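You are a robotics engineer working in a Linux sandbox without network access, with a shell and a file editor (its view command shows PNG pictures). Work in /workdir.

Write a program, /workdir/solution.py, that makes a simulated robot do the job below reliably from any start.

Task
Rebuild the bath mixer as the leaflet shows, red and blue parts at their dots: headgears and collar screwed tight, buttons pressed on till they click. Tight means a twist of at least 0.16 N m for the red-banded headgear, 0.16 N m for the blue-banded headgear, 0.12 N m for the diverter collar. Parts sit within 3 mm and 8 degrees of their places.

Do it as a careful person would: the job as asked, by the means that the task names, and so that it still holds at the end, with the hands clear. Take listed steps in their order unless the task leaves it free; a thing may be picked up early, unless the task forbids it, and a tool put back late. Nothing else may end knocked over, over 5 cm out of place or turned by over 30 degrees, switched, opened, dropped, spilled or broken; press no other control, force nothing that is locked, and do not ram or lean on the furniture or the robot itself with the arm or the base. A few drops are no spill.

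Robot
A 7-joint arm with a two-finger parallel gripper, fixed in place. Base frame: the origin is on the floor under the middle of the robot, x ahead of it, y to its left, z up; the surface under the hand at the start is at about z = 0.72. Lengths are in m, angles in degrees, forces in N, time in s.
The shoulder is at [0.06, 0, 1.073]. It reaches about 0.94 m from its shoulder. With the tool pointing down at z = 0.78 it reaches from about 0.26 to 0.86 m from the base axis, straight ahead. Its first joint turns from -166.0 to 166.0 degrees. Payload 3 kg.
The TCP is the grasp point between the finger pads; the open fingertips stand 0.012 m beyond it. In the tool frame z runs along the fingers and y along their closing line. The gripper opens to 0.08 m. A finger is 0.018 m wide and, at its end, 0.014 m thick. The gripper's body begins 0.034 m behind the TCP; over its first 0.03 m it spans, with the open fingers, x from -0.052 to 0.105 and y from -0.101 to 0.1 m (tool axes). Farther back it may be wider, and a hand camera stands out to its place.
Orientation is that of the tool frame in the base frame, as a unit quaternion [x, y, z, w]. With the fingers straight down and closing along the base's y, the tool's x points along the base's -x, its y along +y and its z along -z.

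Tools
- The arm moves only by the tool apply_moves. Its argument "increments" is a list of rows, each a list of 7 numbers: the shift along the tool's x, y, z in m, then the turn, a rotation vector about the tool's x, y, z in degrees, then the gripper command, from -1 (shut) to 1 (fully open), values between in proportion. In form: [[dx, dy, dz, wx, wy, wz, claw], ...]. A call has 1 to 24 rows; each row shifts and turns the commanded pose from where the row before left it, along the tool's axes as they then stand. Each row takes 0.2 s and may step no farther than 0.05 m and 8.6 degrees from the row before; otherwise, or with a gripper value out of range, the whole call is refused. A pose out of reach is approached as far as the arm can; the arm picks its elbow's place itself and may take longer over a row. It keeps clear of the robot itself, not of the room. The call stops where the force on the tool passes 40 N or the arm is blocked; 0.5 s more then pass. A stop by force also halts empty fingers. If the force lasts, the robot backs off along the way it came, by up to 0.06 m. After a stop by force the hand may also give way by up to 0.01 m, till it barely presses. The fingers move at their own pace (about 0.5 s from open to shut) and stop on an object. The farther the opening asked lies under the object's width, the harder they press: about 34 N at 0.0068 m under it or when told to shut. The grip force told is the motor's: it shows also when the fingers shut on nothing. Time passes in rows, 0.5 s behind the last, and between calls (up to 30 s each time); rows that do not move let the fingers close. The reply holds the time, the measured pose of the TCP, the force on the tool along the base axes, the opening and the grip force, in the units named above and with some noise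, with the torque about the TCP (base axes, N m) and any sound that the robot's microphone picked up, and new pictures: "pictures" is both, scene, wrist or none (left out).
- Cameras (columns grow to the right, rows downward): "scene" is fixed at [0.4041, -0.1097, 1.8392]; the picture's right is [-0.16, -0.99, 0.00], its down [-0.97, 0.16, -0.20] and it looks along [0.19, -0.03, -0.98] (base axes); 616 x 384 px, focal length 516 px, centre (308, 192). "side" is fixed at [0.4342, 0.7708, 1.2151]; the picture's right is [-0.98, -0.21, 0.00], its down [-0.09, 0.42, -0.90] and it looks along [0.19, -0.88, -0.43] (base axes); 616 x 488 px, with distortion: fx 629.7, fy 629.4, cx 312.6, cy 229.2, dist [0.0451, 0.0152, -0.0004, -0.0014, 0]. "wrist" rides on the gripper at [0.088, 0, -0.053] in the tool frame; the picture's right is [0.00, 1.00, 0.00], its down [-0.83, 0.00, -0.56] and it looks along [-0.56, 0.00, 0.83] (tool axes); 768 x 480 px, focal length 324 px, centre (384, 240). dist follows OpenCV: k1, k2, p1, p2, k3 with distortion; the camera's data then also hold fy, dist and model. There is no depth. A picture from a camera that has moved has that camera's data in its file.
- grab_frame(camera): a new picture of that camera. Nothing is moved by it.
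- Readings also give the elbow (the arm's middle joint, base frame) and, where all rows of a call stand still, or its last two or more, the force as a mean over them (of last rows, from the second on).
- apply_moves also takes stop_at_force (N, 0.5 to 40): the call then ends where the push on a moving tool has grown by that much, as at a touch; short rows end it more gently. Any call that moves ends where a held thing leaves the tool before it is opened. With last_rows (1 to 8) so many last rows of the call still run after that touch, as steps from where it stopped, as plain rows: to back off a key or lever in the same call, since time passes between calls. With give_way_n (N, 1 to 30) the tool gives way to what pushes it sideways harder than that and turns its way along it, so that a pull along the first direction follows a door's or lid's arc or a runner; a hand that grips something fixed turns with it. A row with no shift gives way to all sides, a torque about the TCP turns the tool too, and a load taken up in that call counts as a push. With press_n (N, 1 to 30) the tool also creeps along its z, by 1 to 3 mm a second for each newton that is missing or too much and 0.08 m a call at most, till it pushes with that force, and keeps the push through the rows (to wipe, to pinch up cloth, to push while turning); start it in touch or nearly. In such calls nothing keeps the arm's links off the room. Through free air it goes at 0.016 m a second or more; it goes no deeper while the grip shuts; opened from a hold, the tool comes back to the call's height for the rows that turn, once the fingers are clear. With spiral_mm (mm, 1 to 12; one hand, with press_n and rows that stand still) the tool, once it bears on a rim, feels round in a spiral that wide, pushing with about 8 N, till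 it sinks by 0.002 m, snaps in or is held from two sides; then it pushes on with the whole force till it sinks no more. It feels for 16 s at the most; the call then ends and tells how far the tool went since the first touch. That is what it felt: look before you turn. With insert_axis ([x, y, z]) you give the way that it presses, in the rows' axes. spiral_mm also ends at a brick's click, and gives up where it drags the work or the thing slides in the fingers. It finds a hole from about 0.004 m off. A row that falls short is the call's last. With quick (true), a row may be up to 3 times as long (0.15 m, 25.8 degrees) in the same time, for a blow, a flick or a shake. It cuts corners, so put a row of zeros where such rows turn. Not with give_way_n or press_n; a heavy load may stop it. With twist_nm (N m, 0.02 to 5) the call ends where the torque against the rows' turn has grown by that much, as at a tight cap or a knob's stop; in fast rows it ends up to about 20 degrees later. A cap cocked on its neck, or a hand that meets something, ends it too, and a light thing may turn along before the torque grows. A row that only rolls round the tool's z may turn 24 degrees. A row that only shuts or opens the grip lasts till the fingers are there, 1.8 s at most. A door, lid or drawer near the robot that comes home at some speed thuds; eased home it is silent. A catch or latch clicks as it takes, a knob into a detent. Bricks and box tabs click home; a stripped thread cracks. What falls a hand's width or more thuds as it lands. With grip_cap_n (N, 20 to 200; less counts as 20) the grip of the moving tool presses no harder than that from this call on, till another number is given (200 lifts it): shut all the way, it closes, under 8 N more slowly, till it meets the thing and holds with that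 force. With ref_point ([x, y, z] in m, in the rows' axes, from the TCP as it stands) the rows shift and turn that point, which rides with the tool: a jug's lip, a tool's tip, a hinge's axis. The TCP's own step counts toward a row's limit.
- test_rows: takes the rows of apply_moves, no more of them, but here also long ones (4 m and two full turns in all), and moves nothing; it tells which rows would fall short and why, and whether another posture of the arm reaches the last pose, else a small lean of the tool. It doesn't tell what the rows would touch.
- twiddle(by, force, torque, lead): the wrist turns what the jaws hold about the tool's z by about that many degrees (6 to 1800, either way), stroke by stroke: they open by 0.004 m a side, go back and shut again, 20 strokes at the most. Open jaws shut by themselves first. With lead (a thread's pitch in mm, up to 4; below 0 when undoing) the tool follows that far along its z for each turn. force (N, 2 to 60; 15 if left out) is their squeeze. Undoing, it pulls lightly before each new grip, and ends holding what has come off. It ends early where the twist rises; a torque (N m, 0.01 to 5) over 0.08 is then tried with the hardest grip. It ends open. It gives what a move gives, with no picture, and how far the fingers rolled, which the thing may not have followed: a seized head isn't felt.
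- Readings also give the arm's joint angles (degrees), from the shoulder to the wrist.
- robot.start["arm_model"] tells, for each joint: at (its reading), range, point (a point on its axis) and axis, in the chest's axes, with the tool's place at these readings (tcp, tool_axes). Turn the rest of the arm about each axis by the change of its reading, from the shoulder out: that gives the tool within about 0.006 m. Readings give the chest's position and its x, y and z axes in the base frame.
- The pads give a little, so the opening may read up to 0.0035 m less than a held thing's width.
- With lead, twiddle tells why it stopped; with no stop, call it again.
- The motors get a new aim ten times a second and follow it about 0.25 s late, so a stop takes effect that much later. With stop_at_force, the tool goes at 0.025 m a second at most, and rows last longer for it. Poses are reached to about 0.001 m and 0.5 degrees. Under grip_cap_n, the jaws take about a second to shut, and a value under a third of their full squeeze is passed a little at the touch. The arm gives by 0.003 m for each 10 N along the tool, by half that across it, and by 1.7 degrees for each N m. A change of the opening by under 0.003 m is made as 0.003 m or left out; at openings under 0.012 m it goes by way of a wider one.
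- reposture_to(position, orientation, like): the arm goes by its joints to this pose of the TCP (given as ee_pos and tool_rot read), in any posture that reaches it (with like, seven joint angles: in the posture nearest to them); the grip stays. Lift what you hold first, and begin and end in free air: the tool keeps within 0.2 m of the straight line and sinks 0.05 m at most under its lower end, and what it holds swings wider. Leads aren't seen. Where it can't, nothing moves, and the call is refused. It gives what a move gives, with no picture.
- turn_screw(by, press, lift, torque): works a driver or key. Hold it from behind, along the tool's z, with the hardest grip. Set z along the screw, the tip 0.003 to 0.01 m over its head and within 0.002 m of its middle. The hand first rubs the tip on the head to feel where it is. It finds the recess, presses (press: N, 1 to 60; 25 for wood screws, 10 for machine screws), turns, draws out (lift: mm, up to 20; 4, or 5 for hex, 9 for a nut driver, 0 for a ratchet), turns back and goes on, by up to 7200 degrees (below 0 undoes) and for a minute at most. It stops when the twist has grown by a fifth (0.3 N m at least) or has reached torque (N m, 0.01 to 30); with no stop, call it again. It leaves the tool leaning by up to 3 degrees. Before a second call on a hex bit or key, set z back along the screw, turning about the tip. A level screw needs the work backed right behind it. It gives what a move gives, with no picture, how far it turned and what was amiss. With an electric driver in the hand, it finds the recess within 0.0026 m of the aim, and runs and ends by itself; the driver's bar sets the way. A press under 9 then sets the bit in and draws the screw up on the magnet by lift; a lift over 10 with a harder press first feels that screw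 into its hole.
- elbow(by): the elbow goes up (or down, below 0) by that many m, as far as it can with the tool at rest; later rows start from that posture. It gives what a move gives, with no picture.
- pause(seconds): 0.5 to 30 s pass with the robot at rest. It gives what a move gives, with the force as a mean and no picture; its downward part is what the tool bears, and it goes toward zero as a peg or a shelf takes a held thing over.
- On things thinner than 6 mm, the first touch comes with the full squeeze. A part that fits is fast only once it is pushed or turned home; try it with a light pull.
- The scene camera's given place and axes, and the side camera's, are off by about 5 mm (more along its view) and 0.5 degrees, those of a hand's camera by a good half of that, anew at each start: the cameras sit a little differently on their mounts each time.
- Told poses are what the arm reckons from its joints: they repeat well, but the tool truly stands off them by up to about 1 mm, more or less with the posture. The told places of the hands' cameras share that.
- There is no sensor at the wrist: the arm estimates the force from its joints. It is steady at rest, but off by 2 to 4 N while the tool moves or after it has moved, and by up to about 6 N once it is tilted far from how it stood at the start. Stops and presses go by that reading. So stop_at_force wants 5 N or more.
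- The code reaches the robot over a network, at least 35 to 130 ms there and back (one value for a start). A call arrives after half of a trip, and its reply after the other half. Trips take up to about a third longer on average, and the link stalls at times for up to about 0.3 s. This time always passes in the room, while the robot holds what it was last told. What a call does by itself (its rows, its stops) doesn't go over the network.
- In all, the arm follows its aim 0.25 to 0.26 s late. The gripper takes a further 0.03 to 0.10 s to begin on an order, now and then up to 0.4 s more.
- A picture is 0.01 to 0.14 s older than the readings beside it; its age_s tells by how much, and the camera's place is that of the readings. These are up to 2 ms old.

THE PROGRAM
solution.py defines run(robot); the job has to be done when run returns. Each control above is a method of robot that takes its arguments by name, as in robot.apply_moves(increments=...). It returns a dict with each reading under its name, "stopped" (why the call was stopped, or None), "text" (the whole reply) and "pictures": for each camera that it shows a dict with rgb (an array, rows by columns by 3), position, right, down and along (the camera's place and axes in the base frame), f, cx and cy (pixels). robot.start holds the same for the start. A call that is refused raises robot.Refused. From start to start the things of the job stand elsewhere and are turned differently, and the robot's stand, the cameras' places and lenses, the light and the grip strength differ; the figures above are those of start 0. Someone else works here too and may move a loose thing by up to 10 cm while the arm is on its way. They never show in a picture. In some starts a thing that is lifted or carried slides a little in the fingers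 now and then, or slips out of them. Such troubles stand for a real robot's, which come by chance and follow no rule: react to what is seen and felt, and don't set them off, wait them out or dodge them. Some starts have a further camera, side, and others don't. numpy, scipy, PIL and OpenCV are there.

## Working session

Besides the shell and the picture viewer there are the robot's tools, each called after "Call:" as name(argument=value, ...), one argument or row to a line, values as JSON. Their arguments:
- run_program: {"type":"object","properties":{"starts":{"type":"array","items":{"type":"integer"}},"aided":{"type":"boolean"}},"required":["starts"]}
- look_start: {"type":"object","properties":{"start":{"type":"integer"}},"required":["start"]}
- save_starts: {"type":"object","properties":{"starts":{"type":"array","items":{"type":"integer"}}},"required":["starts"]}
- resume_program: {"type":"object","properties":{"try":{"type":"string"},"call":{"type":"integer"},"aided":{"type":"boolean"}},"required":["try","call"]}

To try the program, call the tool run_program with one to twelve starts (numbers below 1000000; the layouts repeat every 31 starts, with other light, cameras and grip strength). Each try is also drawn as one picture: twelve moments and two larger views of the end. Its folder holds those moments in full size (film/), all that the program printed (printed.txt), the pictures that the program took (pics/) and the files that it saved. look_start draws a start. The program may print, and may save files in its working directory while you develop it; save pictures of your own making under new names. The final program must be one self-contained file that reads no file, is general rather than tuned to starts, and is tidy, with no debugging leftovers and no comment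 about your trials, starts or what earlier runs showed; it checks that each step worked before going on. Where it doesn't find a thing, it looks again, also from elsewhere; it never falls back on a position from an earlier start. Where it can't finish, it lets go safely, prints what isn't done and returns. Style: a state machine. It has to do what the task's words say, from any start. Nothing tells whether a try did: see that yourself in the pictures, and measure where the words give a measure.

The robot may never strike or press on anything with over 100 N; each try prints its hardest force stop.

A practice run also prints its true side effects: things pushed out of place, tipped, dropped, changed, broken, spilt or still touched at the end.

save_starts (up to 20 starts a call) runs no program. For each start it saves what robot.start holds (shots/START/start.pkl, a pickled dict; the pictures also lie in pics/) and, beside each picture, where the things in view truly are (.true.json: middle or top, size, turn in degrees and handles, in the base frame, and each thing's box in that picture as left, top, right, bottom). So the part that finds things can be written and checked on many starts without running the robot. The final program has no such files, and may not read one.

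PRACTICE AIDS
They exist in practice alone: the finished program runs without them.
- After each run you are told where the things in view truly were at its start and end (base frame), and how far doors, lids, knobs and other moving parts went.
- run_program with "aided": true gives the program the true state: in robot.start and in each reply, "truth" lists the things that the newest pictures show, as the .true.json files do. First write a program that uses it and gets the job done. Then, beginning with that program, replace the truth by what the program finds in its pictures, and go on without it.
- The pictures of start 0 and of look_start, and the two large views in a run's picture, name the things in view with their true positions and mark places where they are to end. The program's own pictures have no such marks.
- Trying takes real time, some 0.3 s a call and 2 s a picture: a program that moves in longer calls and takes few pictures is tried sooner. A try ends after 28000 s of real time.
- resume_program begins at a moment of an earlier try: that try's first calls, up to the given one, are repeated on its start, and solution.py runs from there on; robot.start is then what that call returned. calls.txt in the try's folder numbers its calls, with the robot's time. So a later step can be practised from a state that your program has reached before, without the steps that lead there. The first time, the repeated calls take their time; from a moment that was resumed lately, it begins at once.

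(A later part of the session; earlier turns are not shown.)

```bash
cd /workdir; cat runs/018_start0/trace.txt | grep -v '^NEXT\|^>>>' | cut -c1-150
```

```text
FIND_BODY  t 0.0
MEASURE_BODY  t 5.5
    body [695.9 -78.6 719.6] 9.9 mount [ 2.   5.8 -0.7  6.5  1.  -6. ]
SURVEY diverter piston t 33.1
MEASURE diverter piston t 38.7
    pin #13 0.76 moved [ 1.4 -0.  -0.5] z 3.5 lean 0.0 yaw 0.0 err [ 0.9  0.5 -0.5] tilt 0 yaw -90.0
PICK diverter piston t 50.6
    tool wrist -2 room 20.9
    gripped [-0.   0.  43.5] w 11.2 g 33.9
CARRY diverter piston t 65.9
    tool wrist -3 room 10.4
    held #16 0.56 [-0.   0.  43.5] lean 0.4 w 11.2 err [ 0.6  0.5 -1. ] tilt 0 yaw -110.0
    goal-seat [ 0.1 -0.3  0. ] F [-0.9, -0.7, -1.0]
INSERT diverter piston t 70.1
    held #17 0.42 [-0.   0.  43.5] lean 0.4 w 11.2 err [ 0.6  0.7 -1.2] tilt 0 yaw -110.0
    goal-seat [-0.3 -0.1  0. ] F [-1.4, 0.5, -1.2]
CHECK diverter piston t 82.3
    pin #19 0.67 moved [ 0.1  0.5 -0.2] z 69.4 lean 0.0 yaw 0.0 err [ 1.  -0.  -0.6] tilt 0 yaw -111.0
SURVEY diverter collar t 93.0
MEASURE diverter collar t 99.4
PULL_TRAY diverter collar t 99.4
    tool wrist -54 room 14.2
SURVEY diverter collar t 120.8
MEASURE diverter collar t 126.7
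    pin #24 0.69 moved [-0.1  0.3 -0.7] z 3.3 lean 0.0 yaw 0.0 err [ 0.4  0.8 -0.7] tilt 0 yaw -90.0
PICK diverter collar t 137.1
    tool wrist 5 room 7.3
    gripped [ 0.4  0.  14.7] w 31.2 g 34.2
CARRY diverter collar t 151.8
    tool wrist 37 room 11.5
    held #27 0.65 [ 0.4  0.  14.7] lean 0.3 w 31.2 err [ 0.6  0.8 -0.6] tilt 0 yaw -30.0
    goal-seat [-0.1  0.   0. ] F [-0.4, -0.1, -0.7]
INSERT diverter collar t 157.0
    held #28 0.59 [ 0.4  0.  14.7] lean 0.3 w 31.2 err [ 0.5  0.1 -0.8] tilt 0 yaw -30.0
    goal-seat [-0.4 -0.3  0. ] F [-2.6, -0.6, 1.9]
SCREW diverter collar t 167.1
    stroke (127.02159908249251, 5, 0.15) (125.11803025216665, False) w 31.2 F [-1.7, -4.6, -3.5]
    stroke (180, 5, 0.15) (180.2898277051826, False) w 31.2 F [-1.1, 5.1, 1.2]
    stop stopped in row 12: the torque grew by the amount asked; the   F [-2.1, 1.1, -1.8] T 0.14 z 0.819 foot 84.9
    stroke (180, 5, 0.15) (176.36752684049824, True) w 31.2 F [-2.1, 1.1, -1.8]
    stroke (150, 1.5, 0.22) (150.10187229020664, False) w 31.0 F [-1.2, -0.6, 0.6]
    stroke (150, 1.5, 0.22) (149.7974864122224, False) w 31.0 F [-0.6, -3.4, -0.5]
    stroke (150, 1.5, 0.22) (150.04853405513455, False) w 30.8 F [-1.5, -0.5, 0.5]
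    stroke (150, 1.5, 0.22) (149.38706279665723, False) w 30.6 F [0.6, 4.6, -2.0]
    stop stopped in row 3: the torque grew by the amount asked; the c  F [-2.6, 0.1, 0.3] T 0.09 z 0.8162 foot 82.1
    stroke (150, 1.5, 0.22) (3.0828602302964896, True) w 30.6 F [-2.6, 0.1, 0.3]
CHECK diverter collar t 374.4
    pin #30 0.52 moved [ 0.1  0.1 -0.1] z 81.5 lean 0.0 yaw 0.0 err [ 1.   0.5 -0.5] tilt 0 yaw -26.0
SURVEY hot jumper t 383.6
MEASURE hot jumper t 388.8
    pin #33 0.81 moved [ 0.3 -0.1 -0.7] z 3.3 lean 0.0 yaw 0.0 err [ 0.8  0.4 -0.2] tilt 0 yaw -90.0
PICK hot jumper t 400.6
    tool wrist 3 room 15.3
    gripped [-0.3  0.  26.6] w 9.0 g 34.5
CARRY hot jumper t 414.4
    tool wrist -1 room 3.5
    held #36 0.57 [-0.3  0.  26.6] lean 0.2 w 9.0 err [ 1.1  0.2 -0. ] tilt 0 yaw -120.0
    goal-seat [0.1 0.3 0. ] F [-2.6, 0.4, -0.2]
INSERT hot jumper t 419.2
    held #37 0.45 [-0.3  0.  26.6] lean 0.2 w 9.0 err [ 0.8 -0.3 -0.5] tilt 0 yaw -120.0
    goal-seat [ 0.2 -0.   0. ] F [-2.3, 0.5, -0.7]
CHECK hot jumper t 432.1
    pin #39 0.64 moved [ 1.  -0.4 -0.4] z 67.2 lean 0.0 yaw 0.0 err [ 1.4  0.7 -1.3] tilt 0 yaw -120.0
SURVEY cold jumper t 443.5
MEASURE cold jumper t 448.8
    pin #42 0.76 moved [ 0.3 -0.2 -0.9] z 3.1 lean 0.0 yaw 0.0 err [ 1.3  0.3 -0.4] tilt 0 yaw -90.0
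PICK cold jumper t 463.3
    tool wrist 2 room 15.1
    gripped [ 0.7  0.  26.7] w 9.0 g 33.8
CARRY cold jumper t 479.3
    tool wrist 4 room 3.6
    held #45 0.60 [ 0.7  0.  26.7] lean 0.1 w 9.0 err [ 0.6  0.2 -1. ] tilt 1 yaw -70.0
    goal-seat [-0.1 -0.1  0. ] F [-1.6, 0.3, 0.7]
INSERT cold jumper t 483.6
    held #46 0.53 [ 0.7  0.  26.7] lean 0.1 w 9.0 err [ 0.6 -0.1 -1. ] tilt 1 yaw -70.0
    goal-seat [ 0.2 -0.2  0. ] F [-0.8, -1.7, -1.0]
CHECK cold jumper t 496.4
    pin #48 0.65 moved [ 0.7 -0.6 -0.6] z 67.0 lean 0.0 yaw 0.0 err [ 1.2  0.2 -1.5] tilt 0 yaw -70.0
SURVEY hot ring t 504.4
MEASURE hot ring t 509.6
    pin #51 0.95 moved [-0.2 -0.2 -0.8] z 11.2 lean 0.0 yaw 0.0 err [ 0.8  0.3 -0.5] tilt 0 yaw -90.0
PICK hot ring t 521.2
    tool wrist 4 room 16.2
    gripped [ 0.   0.  10.5] w 33.9 g 33.7
CARRY hot ring t 535.5
    tool wrist -51 room 3.4
    held #54 0.53 [ 0.   0.  10.5] lean 0.2 w 33.9 err [ 0.3 -0.1 -0.8] tilt 0 yaw -160.0
    goal-seat [0.3 0.1 0. ] F [-1.5, -0.2, 2.6]
INSERT hot ring t 541.1
    held #55 0.55 [ 0.   0.  10.5] lean 0.2 w 33.9 err [ 0.2 -0.3 -0.7] tilt 0 yaw -160.0
    stop stopped in row 4: the force on the tool changed by as much a  F [-3.5, -0.5, 0.8] T -0.09 z 0.8097 foot 79.6
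    goal-seat [ 0.7 -0.5  0. ] F [-1.1, 1.1, 0.0]
CHECK hot ring t 572.5
    pin #57 0.73 moved [ 0.4  0.1 -0.3] z 74.0 lean 0.0 yaw 0.0 err [ 0.9  0.2 -0.8] tilt 0 yaw -159.0
SURVEY cold ring t 582.8
MEASURE cold ring t 588.3
    pin #60 0.94 moved [-0.2  0.2 -0.7] z 11.3 lean 0.0 yaw 0.0 err [ 0.8  0.2 -0.5] tilt 0 yaw -90.0
PICK cold ring t 602.0
    tool wrist 1 room 7.8
    gripped [-0.1  0.  10.4] w 33.9 g 33.9
CARRY cold ring t 618.8
    tool wrist -35 room 3.4
    held #63 0.62 [-0.1  0.  10.4] lean 0.5 w 33.9 err [ 0.6  0.1 -1.1] tilt 0 yaw -100.0
    goal-seat [-0.1  0.2  0. ] F [-1.7, -1.0, 0.4]
INSERT cold ring t 624.5
    held #64 0.63 [-0.1  0.  10.4] lean 0.5 w 33.9 err [ 0.5 -0.1 -1.3] tilt 0 yaw -100.0
    goal-seat [ 0.3 -0.3  0. ] F [-0.5, -2.2, -1.5]
CHECK cold ring t 637.3
    pin #66 0.78 moved [ 0.1 -0.  -0.1] z 74.2 lean 0.0 yaw 0.0 err [ 0.5  0.8 -0.6] tilt 0 yaw -100.0
SURVEY hot headgear t 644.3
MEASURE hot headgear t 649.9
    pin #69 0.83 moved [ 0.2 -0.2 -0.2] z 3.8 lean 0.0 yaw 0.0 err [ 0.7  0.3 -0.2] tilt 0 yaw -90.0
PICK hot headgear t 661.5
    tool wrist -5 room 26.4
    gripped [ 0.8  0.  33.3] w 16.9 g 33.9
CARRY hot headgear t 677.8
    tool wrist 39 room 13.0
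    held #72 0.55 [ 0.8  0.  33.3] lean 0.5 w 16.9 err [0.2 0.6 0.4] tilt 0 yaw -70.0
    goal-seat [0.2 0.  0. ] F [-0.8, -0.6, -0.9]
INSERT hot headgear t 682.5
    held #73 0.57 [ 0.8  0.  33.3] lean 0.5 w 16.9 err [0.5 0.6 0.7] tilt 0 yaw -70.0
    stop stopped in row 12: the force on the tool changed by as much   F [-1.5, -1.9, 1.1] T -0.01 z 0.8333 foot 80.4
    goal-seat [0.4 0.1 0. ] F [-4.6, -1.5, 1.7]
SCREW hot headgear t 692.4
    stop stopped in row 11: the torque grew by the amount asked; the   F [-1.5, -0.3, 0.6] T 0.16 z 0.8333 foot 80.4
    stroke (129.28543215857698, 5, 0.15) (44.39046072310964, True) w 16.9 F [-1.5, -0.3, 0.6]
    stroke (150, 1.5, 0.32) (149.63764503381108, False) w 23.8 F [-7.2, 1.3, 13.0]
    stroke (150, 1.5, 0.32) (149.72231902874603, False) w 26.6 F [-2.1, 0.0, 6.9]
    stroke (150, 1.5, 0.32) (150.1401375481173, False) w 26.8 F [-5.8, -0.6, 4.4]
    stroke (150, 1.5, 0.32) (149.62294761789758, False) w 23.8 F [-0.9, 0.3, 1.8]
    stroke (150, 1.5, 0.32) (149.92647222716775, False) w 27.1 F [-3.2, 0.6, 1.1]
CHECK hot headgear t 861.6
    pin #75 0.77 moved [1.1 0.  1.2] z 76.8 lean 0.0 yaw 0.0 err [ 0.5  0.1 -0.2] tilt 0 yaw -59.0
SURVEY cold headgear t 870.5
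MEASURE cold headgear t 875.5
    pin #78 0.84 moved [ 0.5  0.  -0.4] z 3.6 lean 0.0 yaw 0.0 err [ 1.5  0.  -0.4] tilt 0 yaw -90.0
PICK cold headgear t 890.4
    tool wrist -1 room 24.4
    gripped [ 0.   0.  34.6] w 17.2 g 33.9
CARRY cold headgear t 907.1
    tool wrist 44 room 10.5
    held #81 0.53 [ 0.   0.  34.6] lean 0.5 w 17.2 err [ 0.9  0.5 -0.2] tilt 2 yaw -30.0
    goal-seat [ 0.3 -0.1  0. ] F [0.3, -1.5, -0.7]
INSERT cold headgear t 912.0
    held #82 0.48 [ 0.   0.  34.6] lean 0.5 w 17.2 err [ 1.4  0.6 -0.3] tilt 2 yaw -30.0
    goal-seat [ 0.  -0.1  0. ] F [0.7, -0.5, -2.5]
SCREW cold headgear t 923.0
    stroke (134.40795279578225, 5, 0.15) (130.3471355839012, False) w 17.2 F [-5.3, -2.6, -1.8]
    stroke (180, 5, 0.15) (180.0478976110138, False) w 17.2 F [-4.0, -2.5, 0.5]
    stop stopped in row 12: the torque grew by the amount asked; the   F [0.4, -0.7, -0.1] T 0.07 z 0.8319 foot 78.3
    stroke (180, 5, 0.15) (54.98924058415301, True) w 17.2 F [0.4, -0.7, -0.1]
    stroke (150, 1.5, 0.32) (150.11799472270627, False) w 26.4 F [-0.2, -0.5, 2.7]
    stroke (150, 1.5, 0.32) (150.00790163287297, False) w 27.1 F [-1.0, -4.2, -0.4]
    stroke (150, 1.5, 0.32) (150.08672049608325, False) w 23.3 F [-1.1, -0.6, 1.1]
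    stroke (150, 1.5, 0.32) (149.97897295610352, False) w 26.8 F [-0.1, -2.4, -0.4]
    stop stopped in row 18: the torque grew by the amount asked; the   F [-1.7, -0.6, 0.7] T -0.18 z 0.823 foot 75.4
    stroke (150, 1.5, 0.32) (132.35904632526803, True) w 23.3 F [-1.7, -0.6, 0.7]
CHECK cold headgear t 1127.7
    pin #84 0.77 moved [ 0.3 -0.3  0. ] z 75.6 lean 0.0 yaw 0.0 err [ 0.7  0.5 -0.4] tilt 0 yaw -27.0
SURVEY hot shroud t 1137.7
MEASURE hot shroud t 1141.7
    pin #87 0.69 moved [ 0.3 -0.1 -0.6] z 3.4 lean 0.0 yaw 0.0 err [ 0.8  0.4 -0.1] tilt 0 yaw -90.0
PICK hot shroud t 1153.9
    tool wrist -4 room 12.3
    gripped [-0.1  0.  21.4] w 42.2 g 34.0
CARRY hot shroud t 1171.0
    tool wrist -1 room -5.5
    held #90 0.61 [-0.1  0.  21.4] lean 0.4 w 42.2 err [ 0.4 -0.4 -1.3] tilt 0 yaw -100.0
    goal-seat [ 1.7 -0.2  0. ] F [-0.3, 0.1, -0.4]
INSERT hot shroud t 1175.2
    held #91 0.63 [-0.1  0.  21.4] lean 0.4 w 42.2 err [ 1.2  0.5 -1.1] tilt 0 yaw -100.0
    stop stopped in row 24: the force on the tool changed by as much   F [-0.4, 0.3, -2.5] T -0.15 z 0.8413 foot 100.3
    goal-seat [ 1.9 -0.2  0. ] F [-0.7, 0.2, -0.9]
CHECK hot shroud t 1194.6
    pin #93 0.71 moved [0.7 0.4 0.2] z 74.8 lean 0.0 yaw 0.0 err [ 1.1  0.5 -0.7] tilt 0 yaw -99.0
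SURVEY cold shroud t 1205.7
MEASURE cold shroud t 1211.6
    pin #96 0.67 moved [-0.1 -0.2 -0.7] z 3.3 lean 0.0 yaw 0.0 err [ 0.4  0.3 -0.2] tilt 0 yaw -90.0
PICK cold shroud t 1226.2
    tool wrist -3 room 16.7
    gripped [-0.1  0.  20.2] w 42.5 g 34.0
CARRY cold shroud t 1243.1
    tool wrist 4 room -6.7
    held #99 0.45 [-0.1  0.  20.2] lean 0.4 w 42.5 err [-0.1  0.2 -0.1] tilt 0 yaw -61.0
    goal-seat [ 0.1 -0.3  0. ] F [-1.2, 0.2, -0.3]
INSERT cold shroud t 1248.0
    held #100 0.54 [-0.1  0.  20.2] lean 0.4 w 42.2 err [ 0.8  0.4 -0.2] tilt 0 yaw -61.0
    goal-seat [ 0.1 -0.5  0. ] F [0.4, -0.5, -1.2]
CHECK cold shroud t 1263.8
    pin #102 0.64 moved [ 0.6 -0.8 -0.3] z 74.3 lean 0.0 yaw 0.0 err [ 1.  -0.1 -0.2] tilt 0 yaw -60.0
SURVEY hot handle t 1276.5
MEASURE hot handle t 1280.7
    pin #105 0.62 moved [ 1.  -0.2 -0.7] z 3.3 lean 0.0 yaw 0.9 err [ 0.5  0.8 -0.7] tilt 0 yaw -45.0
PICK hot handle t 1292.4
    tool wrist 70 room 16.8
    gripped [-0.8  0.  14.5] w 31.5 g 33.4
CARRY hot handle t 1307.8
    tool wrist -37 room 12.3
    held #108 0.38 [-0.8  0.  14.5] lean 0.1 w 31.5 err [ 0.5 -0.5 -1. ] tilt 0 yaw -171.0
    goal-seat [0.8 0.2 0. ] F [0.4, 0.2, 0.2]
INSERT hot handle t 1314.2
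    held #109 0.36 [-0.8  0.  14.5] lean 0.1 w 31.5 err [ 0.3 -0.5 -0.6] tilt 0 yaw -171.0
    goal-seat [1.1 0.2 0. ] F [-2.1, 1.2, 0.2]
CHECK hot handle t 1326.8
    pin #111 0.51 moved [ 1.2  0.2 -0.1] z 111.5 lean 0.0 yaw -3.4 err [ 0.6  0.3 -0.5] tilt 0 yaw -171.0
SURVEY cold handle t 1336.5
MEASURE cold handle t 1341.4
    pin #114 0.58 moved [ 0.5 -0.4 -0.7] z 3.3 lean 0.0 yaw -1.1 err [ 1.   0.1 -0.7] tilt 0 yaw -45.0
PICK cold handle t 1350.7
    tool wrist 25 room 16.9
    gripped [ 0.6  0.  13.5] w 31.5 g 33.9
CARRY cold handle t 1366.9
    tool wrist -22 room 11.4
    held #117 0.42 [ 0.6  0.  13.5] lean 0.4 w 31.5 err [-0.6  0.7  0.2] tilt 1 yaw -81.0
    goal-seat [ 0.1 -0.5  0. ] F [-1.2, 0.0, -0.6]
INSERT cold handle t 1371.0
    held #118 0.39 [ 0.6  0.  13.5] lean 0.4 w 31.5 err [-0.6  0.6 -0.3] tilt 1 yaw -81.0
    stop stopped in row 7: the force on the tool changed by as much a  F [-1.4, -1.2, 0.9] T 0.12 z 0.8668 foot 133.7
    stop stopped in row 5: the force on the tool changed by as much a  F [-2.2, 0.1, -0.9] T 0.03 z 0.8662 foot 133.1
    stop stopped in row 5: the force on the tool changed by as much a  F [-0.1, -1.2, 0.2] T 0.02 z 0.8673 foot 134.2
    goal-seat [ 0.1 -0.5  0. ] F [-0.8, 0.2, -2.5]
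CHECK cold handle t 1395.3
    pin #120 0.58 moved [ 0.5 -0.3 -0.3] z 111.3 lean 0.0 yaw -0.3 err [ 1.   0.5 -0.7] tilt 0 yaw -81.0
SURVEY hot button t 1405.9
MEASURE hot button t 1411.3
    pin #123 0.89 moved [ 0.7 -0.  -0.7] z 3.3 lean 0.0 yaw 0.0 err [ 0.7  0.5 -0.7] tilt 0 yaw -90.0
PICK hot button t 1421.7
    tool wrist 3 room 18.7
    gripped [ 0.9  0.  14.8] w 18.7 g 33.9
CARRY hot button t 1439.0
    tool wrist -31 room 8.5
    held #126 0.44 [ 0.9  0.  14.8] lean 0.3 w 18.7 err [ 0.7 -0.2 -0.9] tilt 0 yaw -140.0
    goal-seat [1.  0.3 0. ] F [0.2, 0.0, -1.8]
INSERT hot button t 1443.7
    held #127 0.56 [ 0.9  0.  14.8] lean 0.3 w 18.7 err [ 0.9 -0.1 -0.6] tilt 0 yaw -140.0
    goal-seat [0.9 0.2 0. ] F [0.8, -1.2, -0.6]
PRESS hot button t 1456.1
    stop stopped in row 16: the force on the tool changed by as much  snap F [-1.3, 0.1, 4.3] T -0.02 z 0.8749 
CHECK hot button t 1463.9
    pin #129 0.69 moved [ 1.4  0.8 -0.3] z 128.3 lean 0.0 yaw 0.0 err [ 0.8  0.9 -1.7] tilt 0 yaw -141.0
SURVEY cold button t 1472.5
MEASURE cold button t 1477.4
    pin #132 0.86 moved [ 0.8  0.3 -0.5] z 3.5 lean 0.0 yaw 0.0 err [ 0.8  0.3 -0.5] tilt 0 yaw -90.0
PICK cold button t 1483.4
    tool wrist 1 room 14.3
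    gripped [ 0.4  0.  14.9] w 18.9 g 34.3
CARRY cold button t 1499.0
    tool wrist -16 room 8.9
    held #135 0.44 [ 0.4  0.  14.9] lean 0.0 w 18.9 err [ 0.3 -0.6 -1.6] tilt 0 yaw -90.0
    goal-seat [ 0.3 -0.4  0. ] F [-0.6, 0.5, 0.6]
INSERT cold button t 1503.8
    held #136 0.47 [ 0.4  0.  14.9] lean 0.0 w 18.9 err [ 0.9  0.5 -1.5] tilt 0 yaw -90.0
    goal-seat [ 0.1 -0.3  0. ] F [-0.8, -0.4, -1.8]
PRESS cold button t 1515.7
    stop stopped in row 17: the force on the tool changed by as much  snap F [-3.3, 0.4, 2.5] T 0.1 z 0.8734 
CHECK cold button t 1523.8
    pin #138 0.75 moved [ 0.2 -0.3 -0.7] z 127.9 lean 0.0 yaw 0.0 err [ 0.6  0.5 -1.1] tilt 0 yaw -89.0
RETURN_TRAYS  t 1534.2
    tool wrist -55 room 96.4
RETURN_TRAYS  t 1559.2
PARK  t 1570.7
```

```bash
cd /workdir && grep -h -A1 'twiddle' runs/0{08,09,10,11,12}_start0/printed.txt | cut -c1-420 | head -20; echo; for r in 011 012 014; do echo == $r; tail -n +1 runs/${r}_start0/printed.txt | cut -c1-200 | head -32; done; grep -n -i 'twiddle' runs/0*_start0/calls.txt | cut -c1-200 | head
```

```text
twiddle t 69.9 [0.6956, -0.0781, 0.8392] [-39.6  -0.2   0.4] F [-1.6, -1.1, 0.0] T [0.13, -0.16, 0.2] w 0.011 g 17.0 the grip shut on nothing {'fingers rolled': 150.0, 'strokes': 2}
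time_s: 69.9
--
twiddle t 118.6 [0.6955, -0.0787, 0.8184] [-9.8  0.1  0. ] F [-1.4, -0.6, 0.1] T [-0.04, -0.21, 0.12] w 0.0484 g 0.0  {'fingers rolled': 720.0, 'strokes': 6}
   TRUE diverter piston [0.695, -0.079, 0.813] -80.0 0 [0.79, 0.836]
--
twiddle t 157.3 [0.6954, -0.0788, 0.8176] [ 0.2  0.2 -0.1] F [-1.7, 0.2, 0.3] T [-0.08, -0.12, -0.02] w 0.0486 g 0.0 the twist at the wrist rose to the torque asked for {'fingers rolled': 345.0, 'strokes': 5}
   TRUE diverter piston [0.695, -0.079, 0.813] -80.0 0 [0.79, 0.836]
--
twiddle t 364.6 [0.6802, 0.0099, 0.8298] [130.2   0.6   0.1] F [0.0, 1.1, 1.1] T [-0.19, 0.0, -0.11] w 0.0284 g 0.1  {'fingers rolled': 1040.0, 'strokes': 7}
   TRUE red-banded headgear [0.68, 0.01, 0.826] -35.0 0 [0.796, 0.856]
--
twiddle t 455.1 [0.7104, -0.1669, 0.823] [140.3   0.8  -0.6] F [0.1, -1.9, -0.7] T [0.07, -0.08, 0.04] w 0.0376 g 0.1  {'fingers rolled': 1050.0, 'strokes': 7}
   TRUE red-banded headgear [0.68, 0.01, 0.826] -35.0 0 [0.796, 0.856]

== 011
start t 364.6 [0.6804, 0.0101, 0.8299] [130.2   0.6   0.1] F [0.0, 1.1, 1.1] T [-0.19, 0.0, -0.11] w 0.0284 g 0.0  {'fingers rolled': 1040.0, 'strokes': 7, 'arm_model': {'at': [35.62, -8.76, 0.05, 133
time_s: 364.6
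ee_pos: [0.6804, 0.0101, 0.8299]
tool_rot: [0.907, 0.421, -0.005, -0.001]
wrist_force: [0.0, 1.1, 1.1]
mean force: [-0.23, 1.19, 0.81]
torque: [-0.19, 0.0, -0.11]
width: 0.0284
grip_force: 0.0
joint angles: [24.8, 35.4, -24.8, 110.2, 22.2, 39.7, 116.9]
elbow: [0.2959, 0.0711, 1.2869]
chest position: [0.0001, 0.0001, 1.0728]
chest axes: [[1.0, 0.0, 0.0], [0.0, 1.0, 0.0], [0.0, 0.0, 1.0]]
fingers rolled: 1040.0
strokes: 7
back t 366.6 [0.6804, 0.0104, 0.8294] [-10.    0.4   0.4] F [0.6, -0.9, -1.4] T [0.0, 0.01, 0.07] w 0.0284 g 0.1  
free t 367.6 [0.6797, 0.01, 0.8294] [0.1 0.3 0.3] F [-1.5, 0.0, 0.4] T [0.04, -0.13, 0.06] w 0.0284 g 0.1  
free t 368.5 [0.6797, 0.01, 0.8294] [10.2  0.5  0.1] F [-0.5, 0.3, -0.1] T [-0.06, 0.06, 0.04] w 0.0284 g 0.2  
grip t 369.9 [0.6797, 0.0101, 0.8294] [10.2  0.5  0.1] F [-0.3, 0.5, -0.4] T [-0.03, 0.07, 0.05] w 0.0169 g 34.0  
[(-35.0, [0.796, 0.856])]
0 18.3 [0.03, -0.05, 0.09] [-0.3, 0.6, -0.1] None {} [(-43.0, [0.796, 0.856])]
1 26.3 [0.08, -0.19, 0.0] [-1.6, -0.3, -1.6] None {} [(-51.0, [0.796, 0.856])]
2 34.3 [-0.07, -0.11, -0.03] [-1.1, 2.5, -0.3] None {} [(-59.0, [0.796, 0.856])]
3 41.9 [-0.12, -0.11, -0.05] [-0.9, 3.3, 0.2] None {} [(-67.0, [0.796, 0.856])]
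4 50.2 [-0.03, -0.08, 0.08] [-0.8, 2.5, 0.7] None {} [(-75.0, [0.796, 0.856])]
5 58.2 [0.23, -0.26, 0.08] [-0.5, -0.1, -0.6] None {} [(-77.0, [0.796, 0.856])]
6 66.1 [0.01, 0.08, 0.06] [1.4, -1.6, 0.0] None {} [(-77.0, [0.796, 0.856])]
7 73.7 [0.04, -0.38, 0.1] [-2.8, 0.0, 0.3] None {} [(-78.0, [0.796, 0.856])]
8 82.1 [0.31, -0.27, 0.09] [-1.3, -2.4, -0.2] None {} [(-78.0, [0.796, 0.856])]
9 90.1 [-0.08, -0.28, 0.0] [-1.3, 0.0, -1.8] None {} [(-78.0, [0.796, 0.856])]
10 98.1 [0.1, -0.1, 0.16] [-0.8, -0.3, 0.3] None {} [(-78.0, [0.796, 0.856])]
11 106.0 [-0.05, -0.32, -0.05] [-1.5, 1.2, 0.3] None {} [(-78.0, [0.796, 0.856])]
== 012
tw 0.04 rolled 6.6 [-0.02, -0.06, -0.03] 0.0284 0.1 stopped in row 4: the torque grew by the amount asked; the commanded p [] [(-35.0, [0.796, 0.856])]
tw 0.07 rolled 44.8 [-0.07, -0.32, -0.05] 0.0284 0.1  [] [(-35.0, [0.796, 0.856])]
tw 0.1 rolled 45.3 [0.07, -0.27, -0.06] 0.0284 0.0  [] [(-35.0, [0.796, 0.856])]
tw 0.14 rolled 45.1 [-0.06, -0.24, 0.04] 0.0284 0.1  [] [(-35.0, [0.796, 0.856])]
tw 0.1 rolled 38.1 [0.09, -0.16, 0.01] 0.0169 34.2 stopped in row 14: the torque grew by the amount asked; the commanded  [] [(-73.0, [0.796, 0.856])]
tw 0.15 rolled 10.4 [0.07, -0.34, -0.16] 0.0172 34.0 stopped in row 5: the torque grew by the amount asked; the commanded p [] [(-79.0, [0.796, 0.856])]
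tw 0.2 rolled 24.8 [0.11, -0.03, -0.15] 0.0169 33.9 stopped in row 9: the torque grew by the amount asked; the commanded p [] [(-84.0, [0.796, 0.856])]
tw 0.25 rolled 1.9 [0.11, -0.2, 0.05] 0.0169 34.4 stopped in row 3: the torque grew by the amount asked; the commanded p [] [(-84.0, [0.796, 0.856])]
tw 0.3 rolled 59.4 [-0.03, -0.12, 0.14] 0.0172 33.6  [] [(-85.0, [0.796, 0.856])]
tw 0.4 rolled 60.0 [-0.18, 0.03, 0.12] 0.0172 33.9  [] [(-86.0, [0.796, 0.856])]
tw 0.2 rolled 6.1 [0.12, -0.24, -0.22] 0.0233 34.2 stopped in row 4: the torque grew by the amount asked; the commanded p [] [(-86.0, [0.796, 0.856])]
tw 0.3 rolled 2.8 [-0.08, -0.16, -0.15] 0.0233 34.1 stopped in row 3: the torque grew by the amount asked; the commanded p [] [(-88.0, [0.796, 0.856])]
tw 0.4 rolled 2.5 [0.02, -0.11, -0.19] 0.0233 33.7 stopped in row 3: the torque grew by the amount asked; the commanded p [] [(-90.0, [0.796, 0.856])]
tw 0.5 rolled 2.1 [0.02, -0.04, -0.21] 0.0233 33.9 stopped in row 3: the torque grew by the amount asked; the commanded p [] [(-92.0, [0.796, 0.856])]
tw 0.7 rolled 3.8 [0.14, -0.28, 0.15] 0.0235 34.0 stopped in row 3: the torque grew by the amount asked; the commanded p [] [(-94.0, [0.796, 0.856])]
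tw 1.0 rolled 44.8 [0.16, -0.25, -0.01] 0.026 33.9  [] [(-95.0, [0.796, 0.856])]
== 014
rep 1.5 [-0.4  0.6  0.2] [-0.11 -0.23 -0.11] [8.9, 21.7, -9.1, 116.4, 5.2, 41.9, -3.6] None
[-1.3   0.14  0.78] [-1.92 -0.22  0.8 ] [1.25 0.5  0.73] [26.6, 38.9, -2.0, 85.9, 1.3, 55.4, 24.3]
rep 1.5 [ 0.2 -0.5  0.1] [-0.11 -0.01  0.02] [12.5, 23.6, -8.3, 113.3, 5.0, 43.5, -8.7] None
[-1.4   0.04  1.1 ] [-1.96  0.04  1.02] [1.16 0.47 0.7 ] [29.2, 39.1, -5.4, 85.7, 4.1, 55.6, 22.6]
rep 1.5 [ 0.1 -0.1  0.1] [ 0.25 -0.07 -0.04] [4.4, 25.7, 5.1, 109.7, -3.4, 44.6, -8.6] None
[-1.46  0.14  0.74] [-1.32  0.56  1.18] [1.05 0.36 0.73] [21.4, 39.1, 4.5, 85.4, -3.7, 55.8, 27.1]
rep 0.8 [0.4 0.  0.3] [ 0.11  0.11 -0.  ] [21.2, 39.7, 4.5, 84.6, -3.6, 55.9, 26.8] None
head at t 401.3 [0.64, 0.2703, 0.7521] [-0.   0.1  0.2] F [-0.4, 1.5, 0.8] T [-0.21, -0.12, 0.15] w 0.0444 g 0.0  
grip t 402.6 [0.6398, 0.2701, 0.7519] [-0.   0.1  0.2] F [-0.2, 1.6, 0.9] T [-0.21, -0.07, 0.16] w 0.0233 g 34.0  
lifted t 405.4 [0.6396, 0.2703, 0.8908] [-0.   0.1  0.1] F [-0.9, -2.4, -0.8] T [0.32, -0.15, -0.11] w 0.0233 g 33.9  
over t 410.5 [0.6826, 0.0118, 0.8453] [-60.    0.2  -0. ] F [-0.3, -0.1, 1.2] T [0.02, -0.03, 0.2] w 0.0233 g 33.5  
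in t 412.8 [0.6837, 0.0114, 0.8427] [-60.    0.2  -0. ] F [-1.8, -0.7, -0.8] T [0.0, -0.2, 0.09] w 0.0233 g 34.5 stopped in row 5: the force on the tool changed by as much as was asked; the commanded 
spiral t 430.0 [0.6895, 0.0107, 0.8421] [-60.    0.1   0.1] F [-2.8, -0.1, 8.6] T [-0.08, 0.03, -0.02] w 0.0233 g 33.0  {'the tool went since the first touch': [0.006, -0.0006, -0.0004]}
[(-30.0, [0.814, 0.876], [0.69, 0.011, 0.845])]
rep 0.8 [ 0.2  0.3 -0.3] [-0.06  0.1  -0.  ] [-7.6, 32.9, 8.8, 111.1, -8.2, 36.7, -53.6] None
stroke 0.0 181 5.8 [0.6808, 0.0102, 0.8275] [-1.1, 0.1, 0.9]  [(42.0, [0.704, 0.758], [0.804, 0.066, 0.731])]
stroke 0.0 361 7.3 [0.6808, 0.0107, 0.8276] [-0.3, -1.1, 1.3]  [(42.0, [0.704, 0.758], [0.804, 0.066, 0.731])]
stroke 0.0 379 1.3 [0.6809, 0.0097, 0.8273] [-0.7, 0.2, 0.4] stopped in row 4: the torque grew by the amount asked; the commanded pose is now the measured one [(42.0, [0.704, 0.758], [0.804, 0.066, 0.
0.15 20.1 False [-0.02, -0.19, 0.08] [(42.0, [0.704, 0.758], [0.804, 0.066, 0.731])]
0.2 19.8 False [-0.01, -0.13, 0.05] [(42.0, [0.704, 0.758], [0.804, 0.066, 0.731])]
0.25 20.2 False [0.02, -0.21, -0.06] [(42.0, [0.704, 0.758], [0.804, 0.066, 0.731])]
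0.3 19.9 False [-0.06, -0.06, -0.04] [(42.0, [0.704, 0.758], [0.804, 0.066, 0.731])]
0.35 19.9 False [0.01, 0.01, -0.03] [(42.0, [0.704, 0.758], [0.804, 0.066, 0.731])]
grip t 496.0 [0.6807, 0.0091, 0.8272] [-2.2  0.   0. ] F [0.0, 0.2, -0.9] T [-0.11, 0.08, -0.02] w 0.04 g 0.1  
rep 3.6 [-0.2 -0.4 -0.3] [0.   0.   0.16] [-95.6, 50.4, 64.4, 109.1, -54.6, 58.4, -96.0] None
grip t 501.8 [0.5389, -0.3853, 0.8797] [-89.8   0.   -0. ] F [-1.1, -0.7, 0.6] T [0.14, 0.09, 0.0] w 0.0251 g 0.1  
rim t 508.0 [0.539, -0.3854, 0.7406] [-89.8   0.   -0. ] F [0.8, -1.6, 1.6] T [0.12, 0.04, 0.07] w 0.0251 g 0.2  
grip t 509.4 [0.5391, -0.3854, 0.7408] [-89.8   0.   -0. ] F [0.9, -1.5, 2.2] T [0.32, 0.04, 0.16] w 0.0026 g 33.9  
pulled t 514.1 [0.4386, -0.3849, 0.741] [-89.8   0.   -0. ] F [1.5, 0.0, 0.9] T [0.3, 0.04, 0.11] w 0.0026 g 33.7  
grip t 516.3 [0.4386, -0.385, 0.741] [-89.8   0.   -0. ] F [0.4, 0.3, 0.6] T [0.08, 0.06, 0.06] w 0.0246 g 0.0  
runs/008_start0/calls.txt:36:36 69.9 s twiddle
runs/009_start0/calls.txt:67:67 118.6 s twiddle
runs/009_start0/calls.txt:69:69 157.3 s twiddle
runs/010_start0/calls.txt:67:67 118.6 s twiddle
runs/010_start0/calls.txt:69:69 157.3 s twiddle
runs/010_start0/calls.txt:201:201 364.6 s twiddle
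runs/010_start0/calls.txt:229:229 455.1 s twiddle
runs/011_start0/calls.txt:67:67 118.6 s twiddle
runs/011_start0/calls.txt:69:69 157.3 s twiddle
runs/011_start0/calls.txt:201:201 364.6 s twiddle
```

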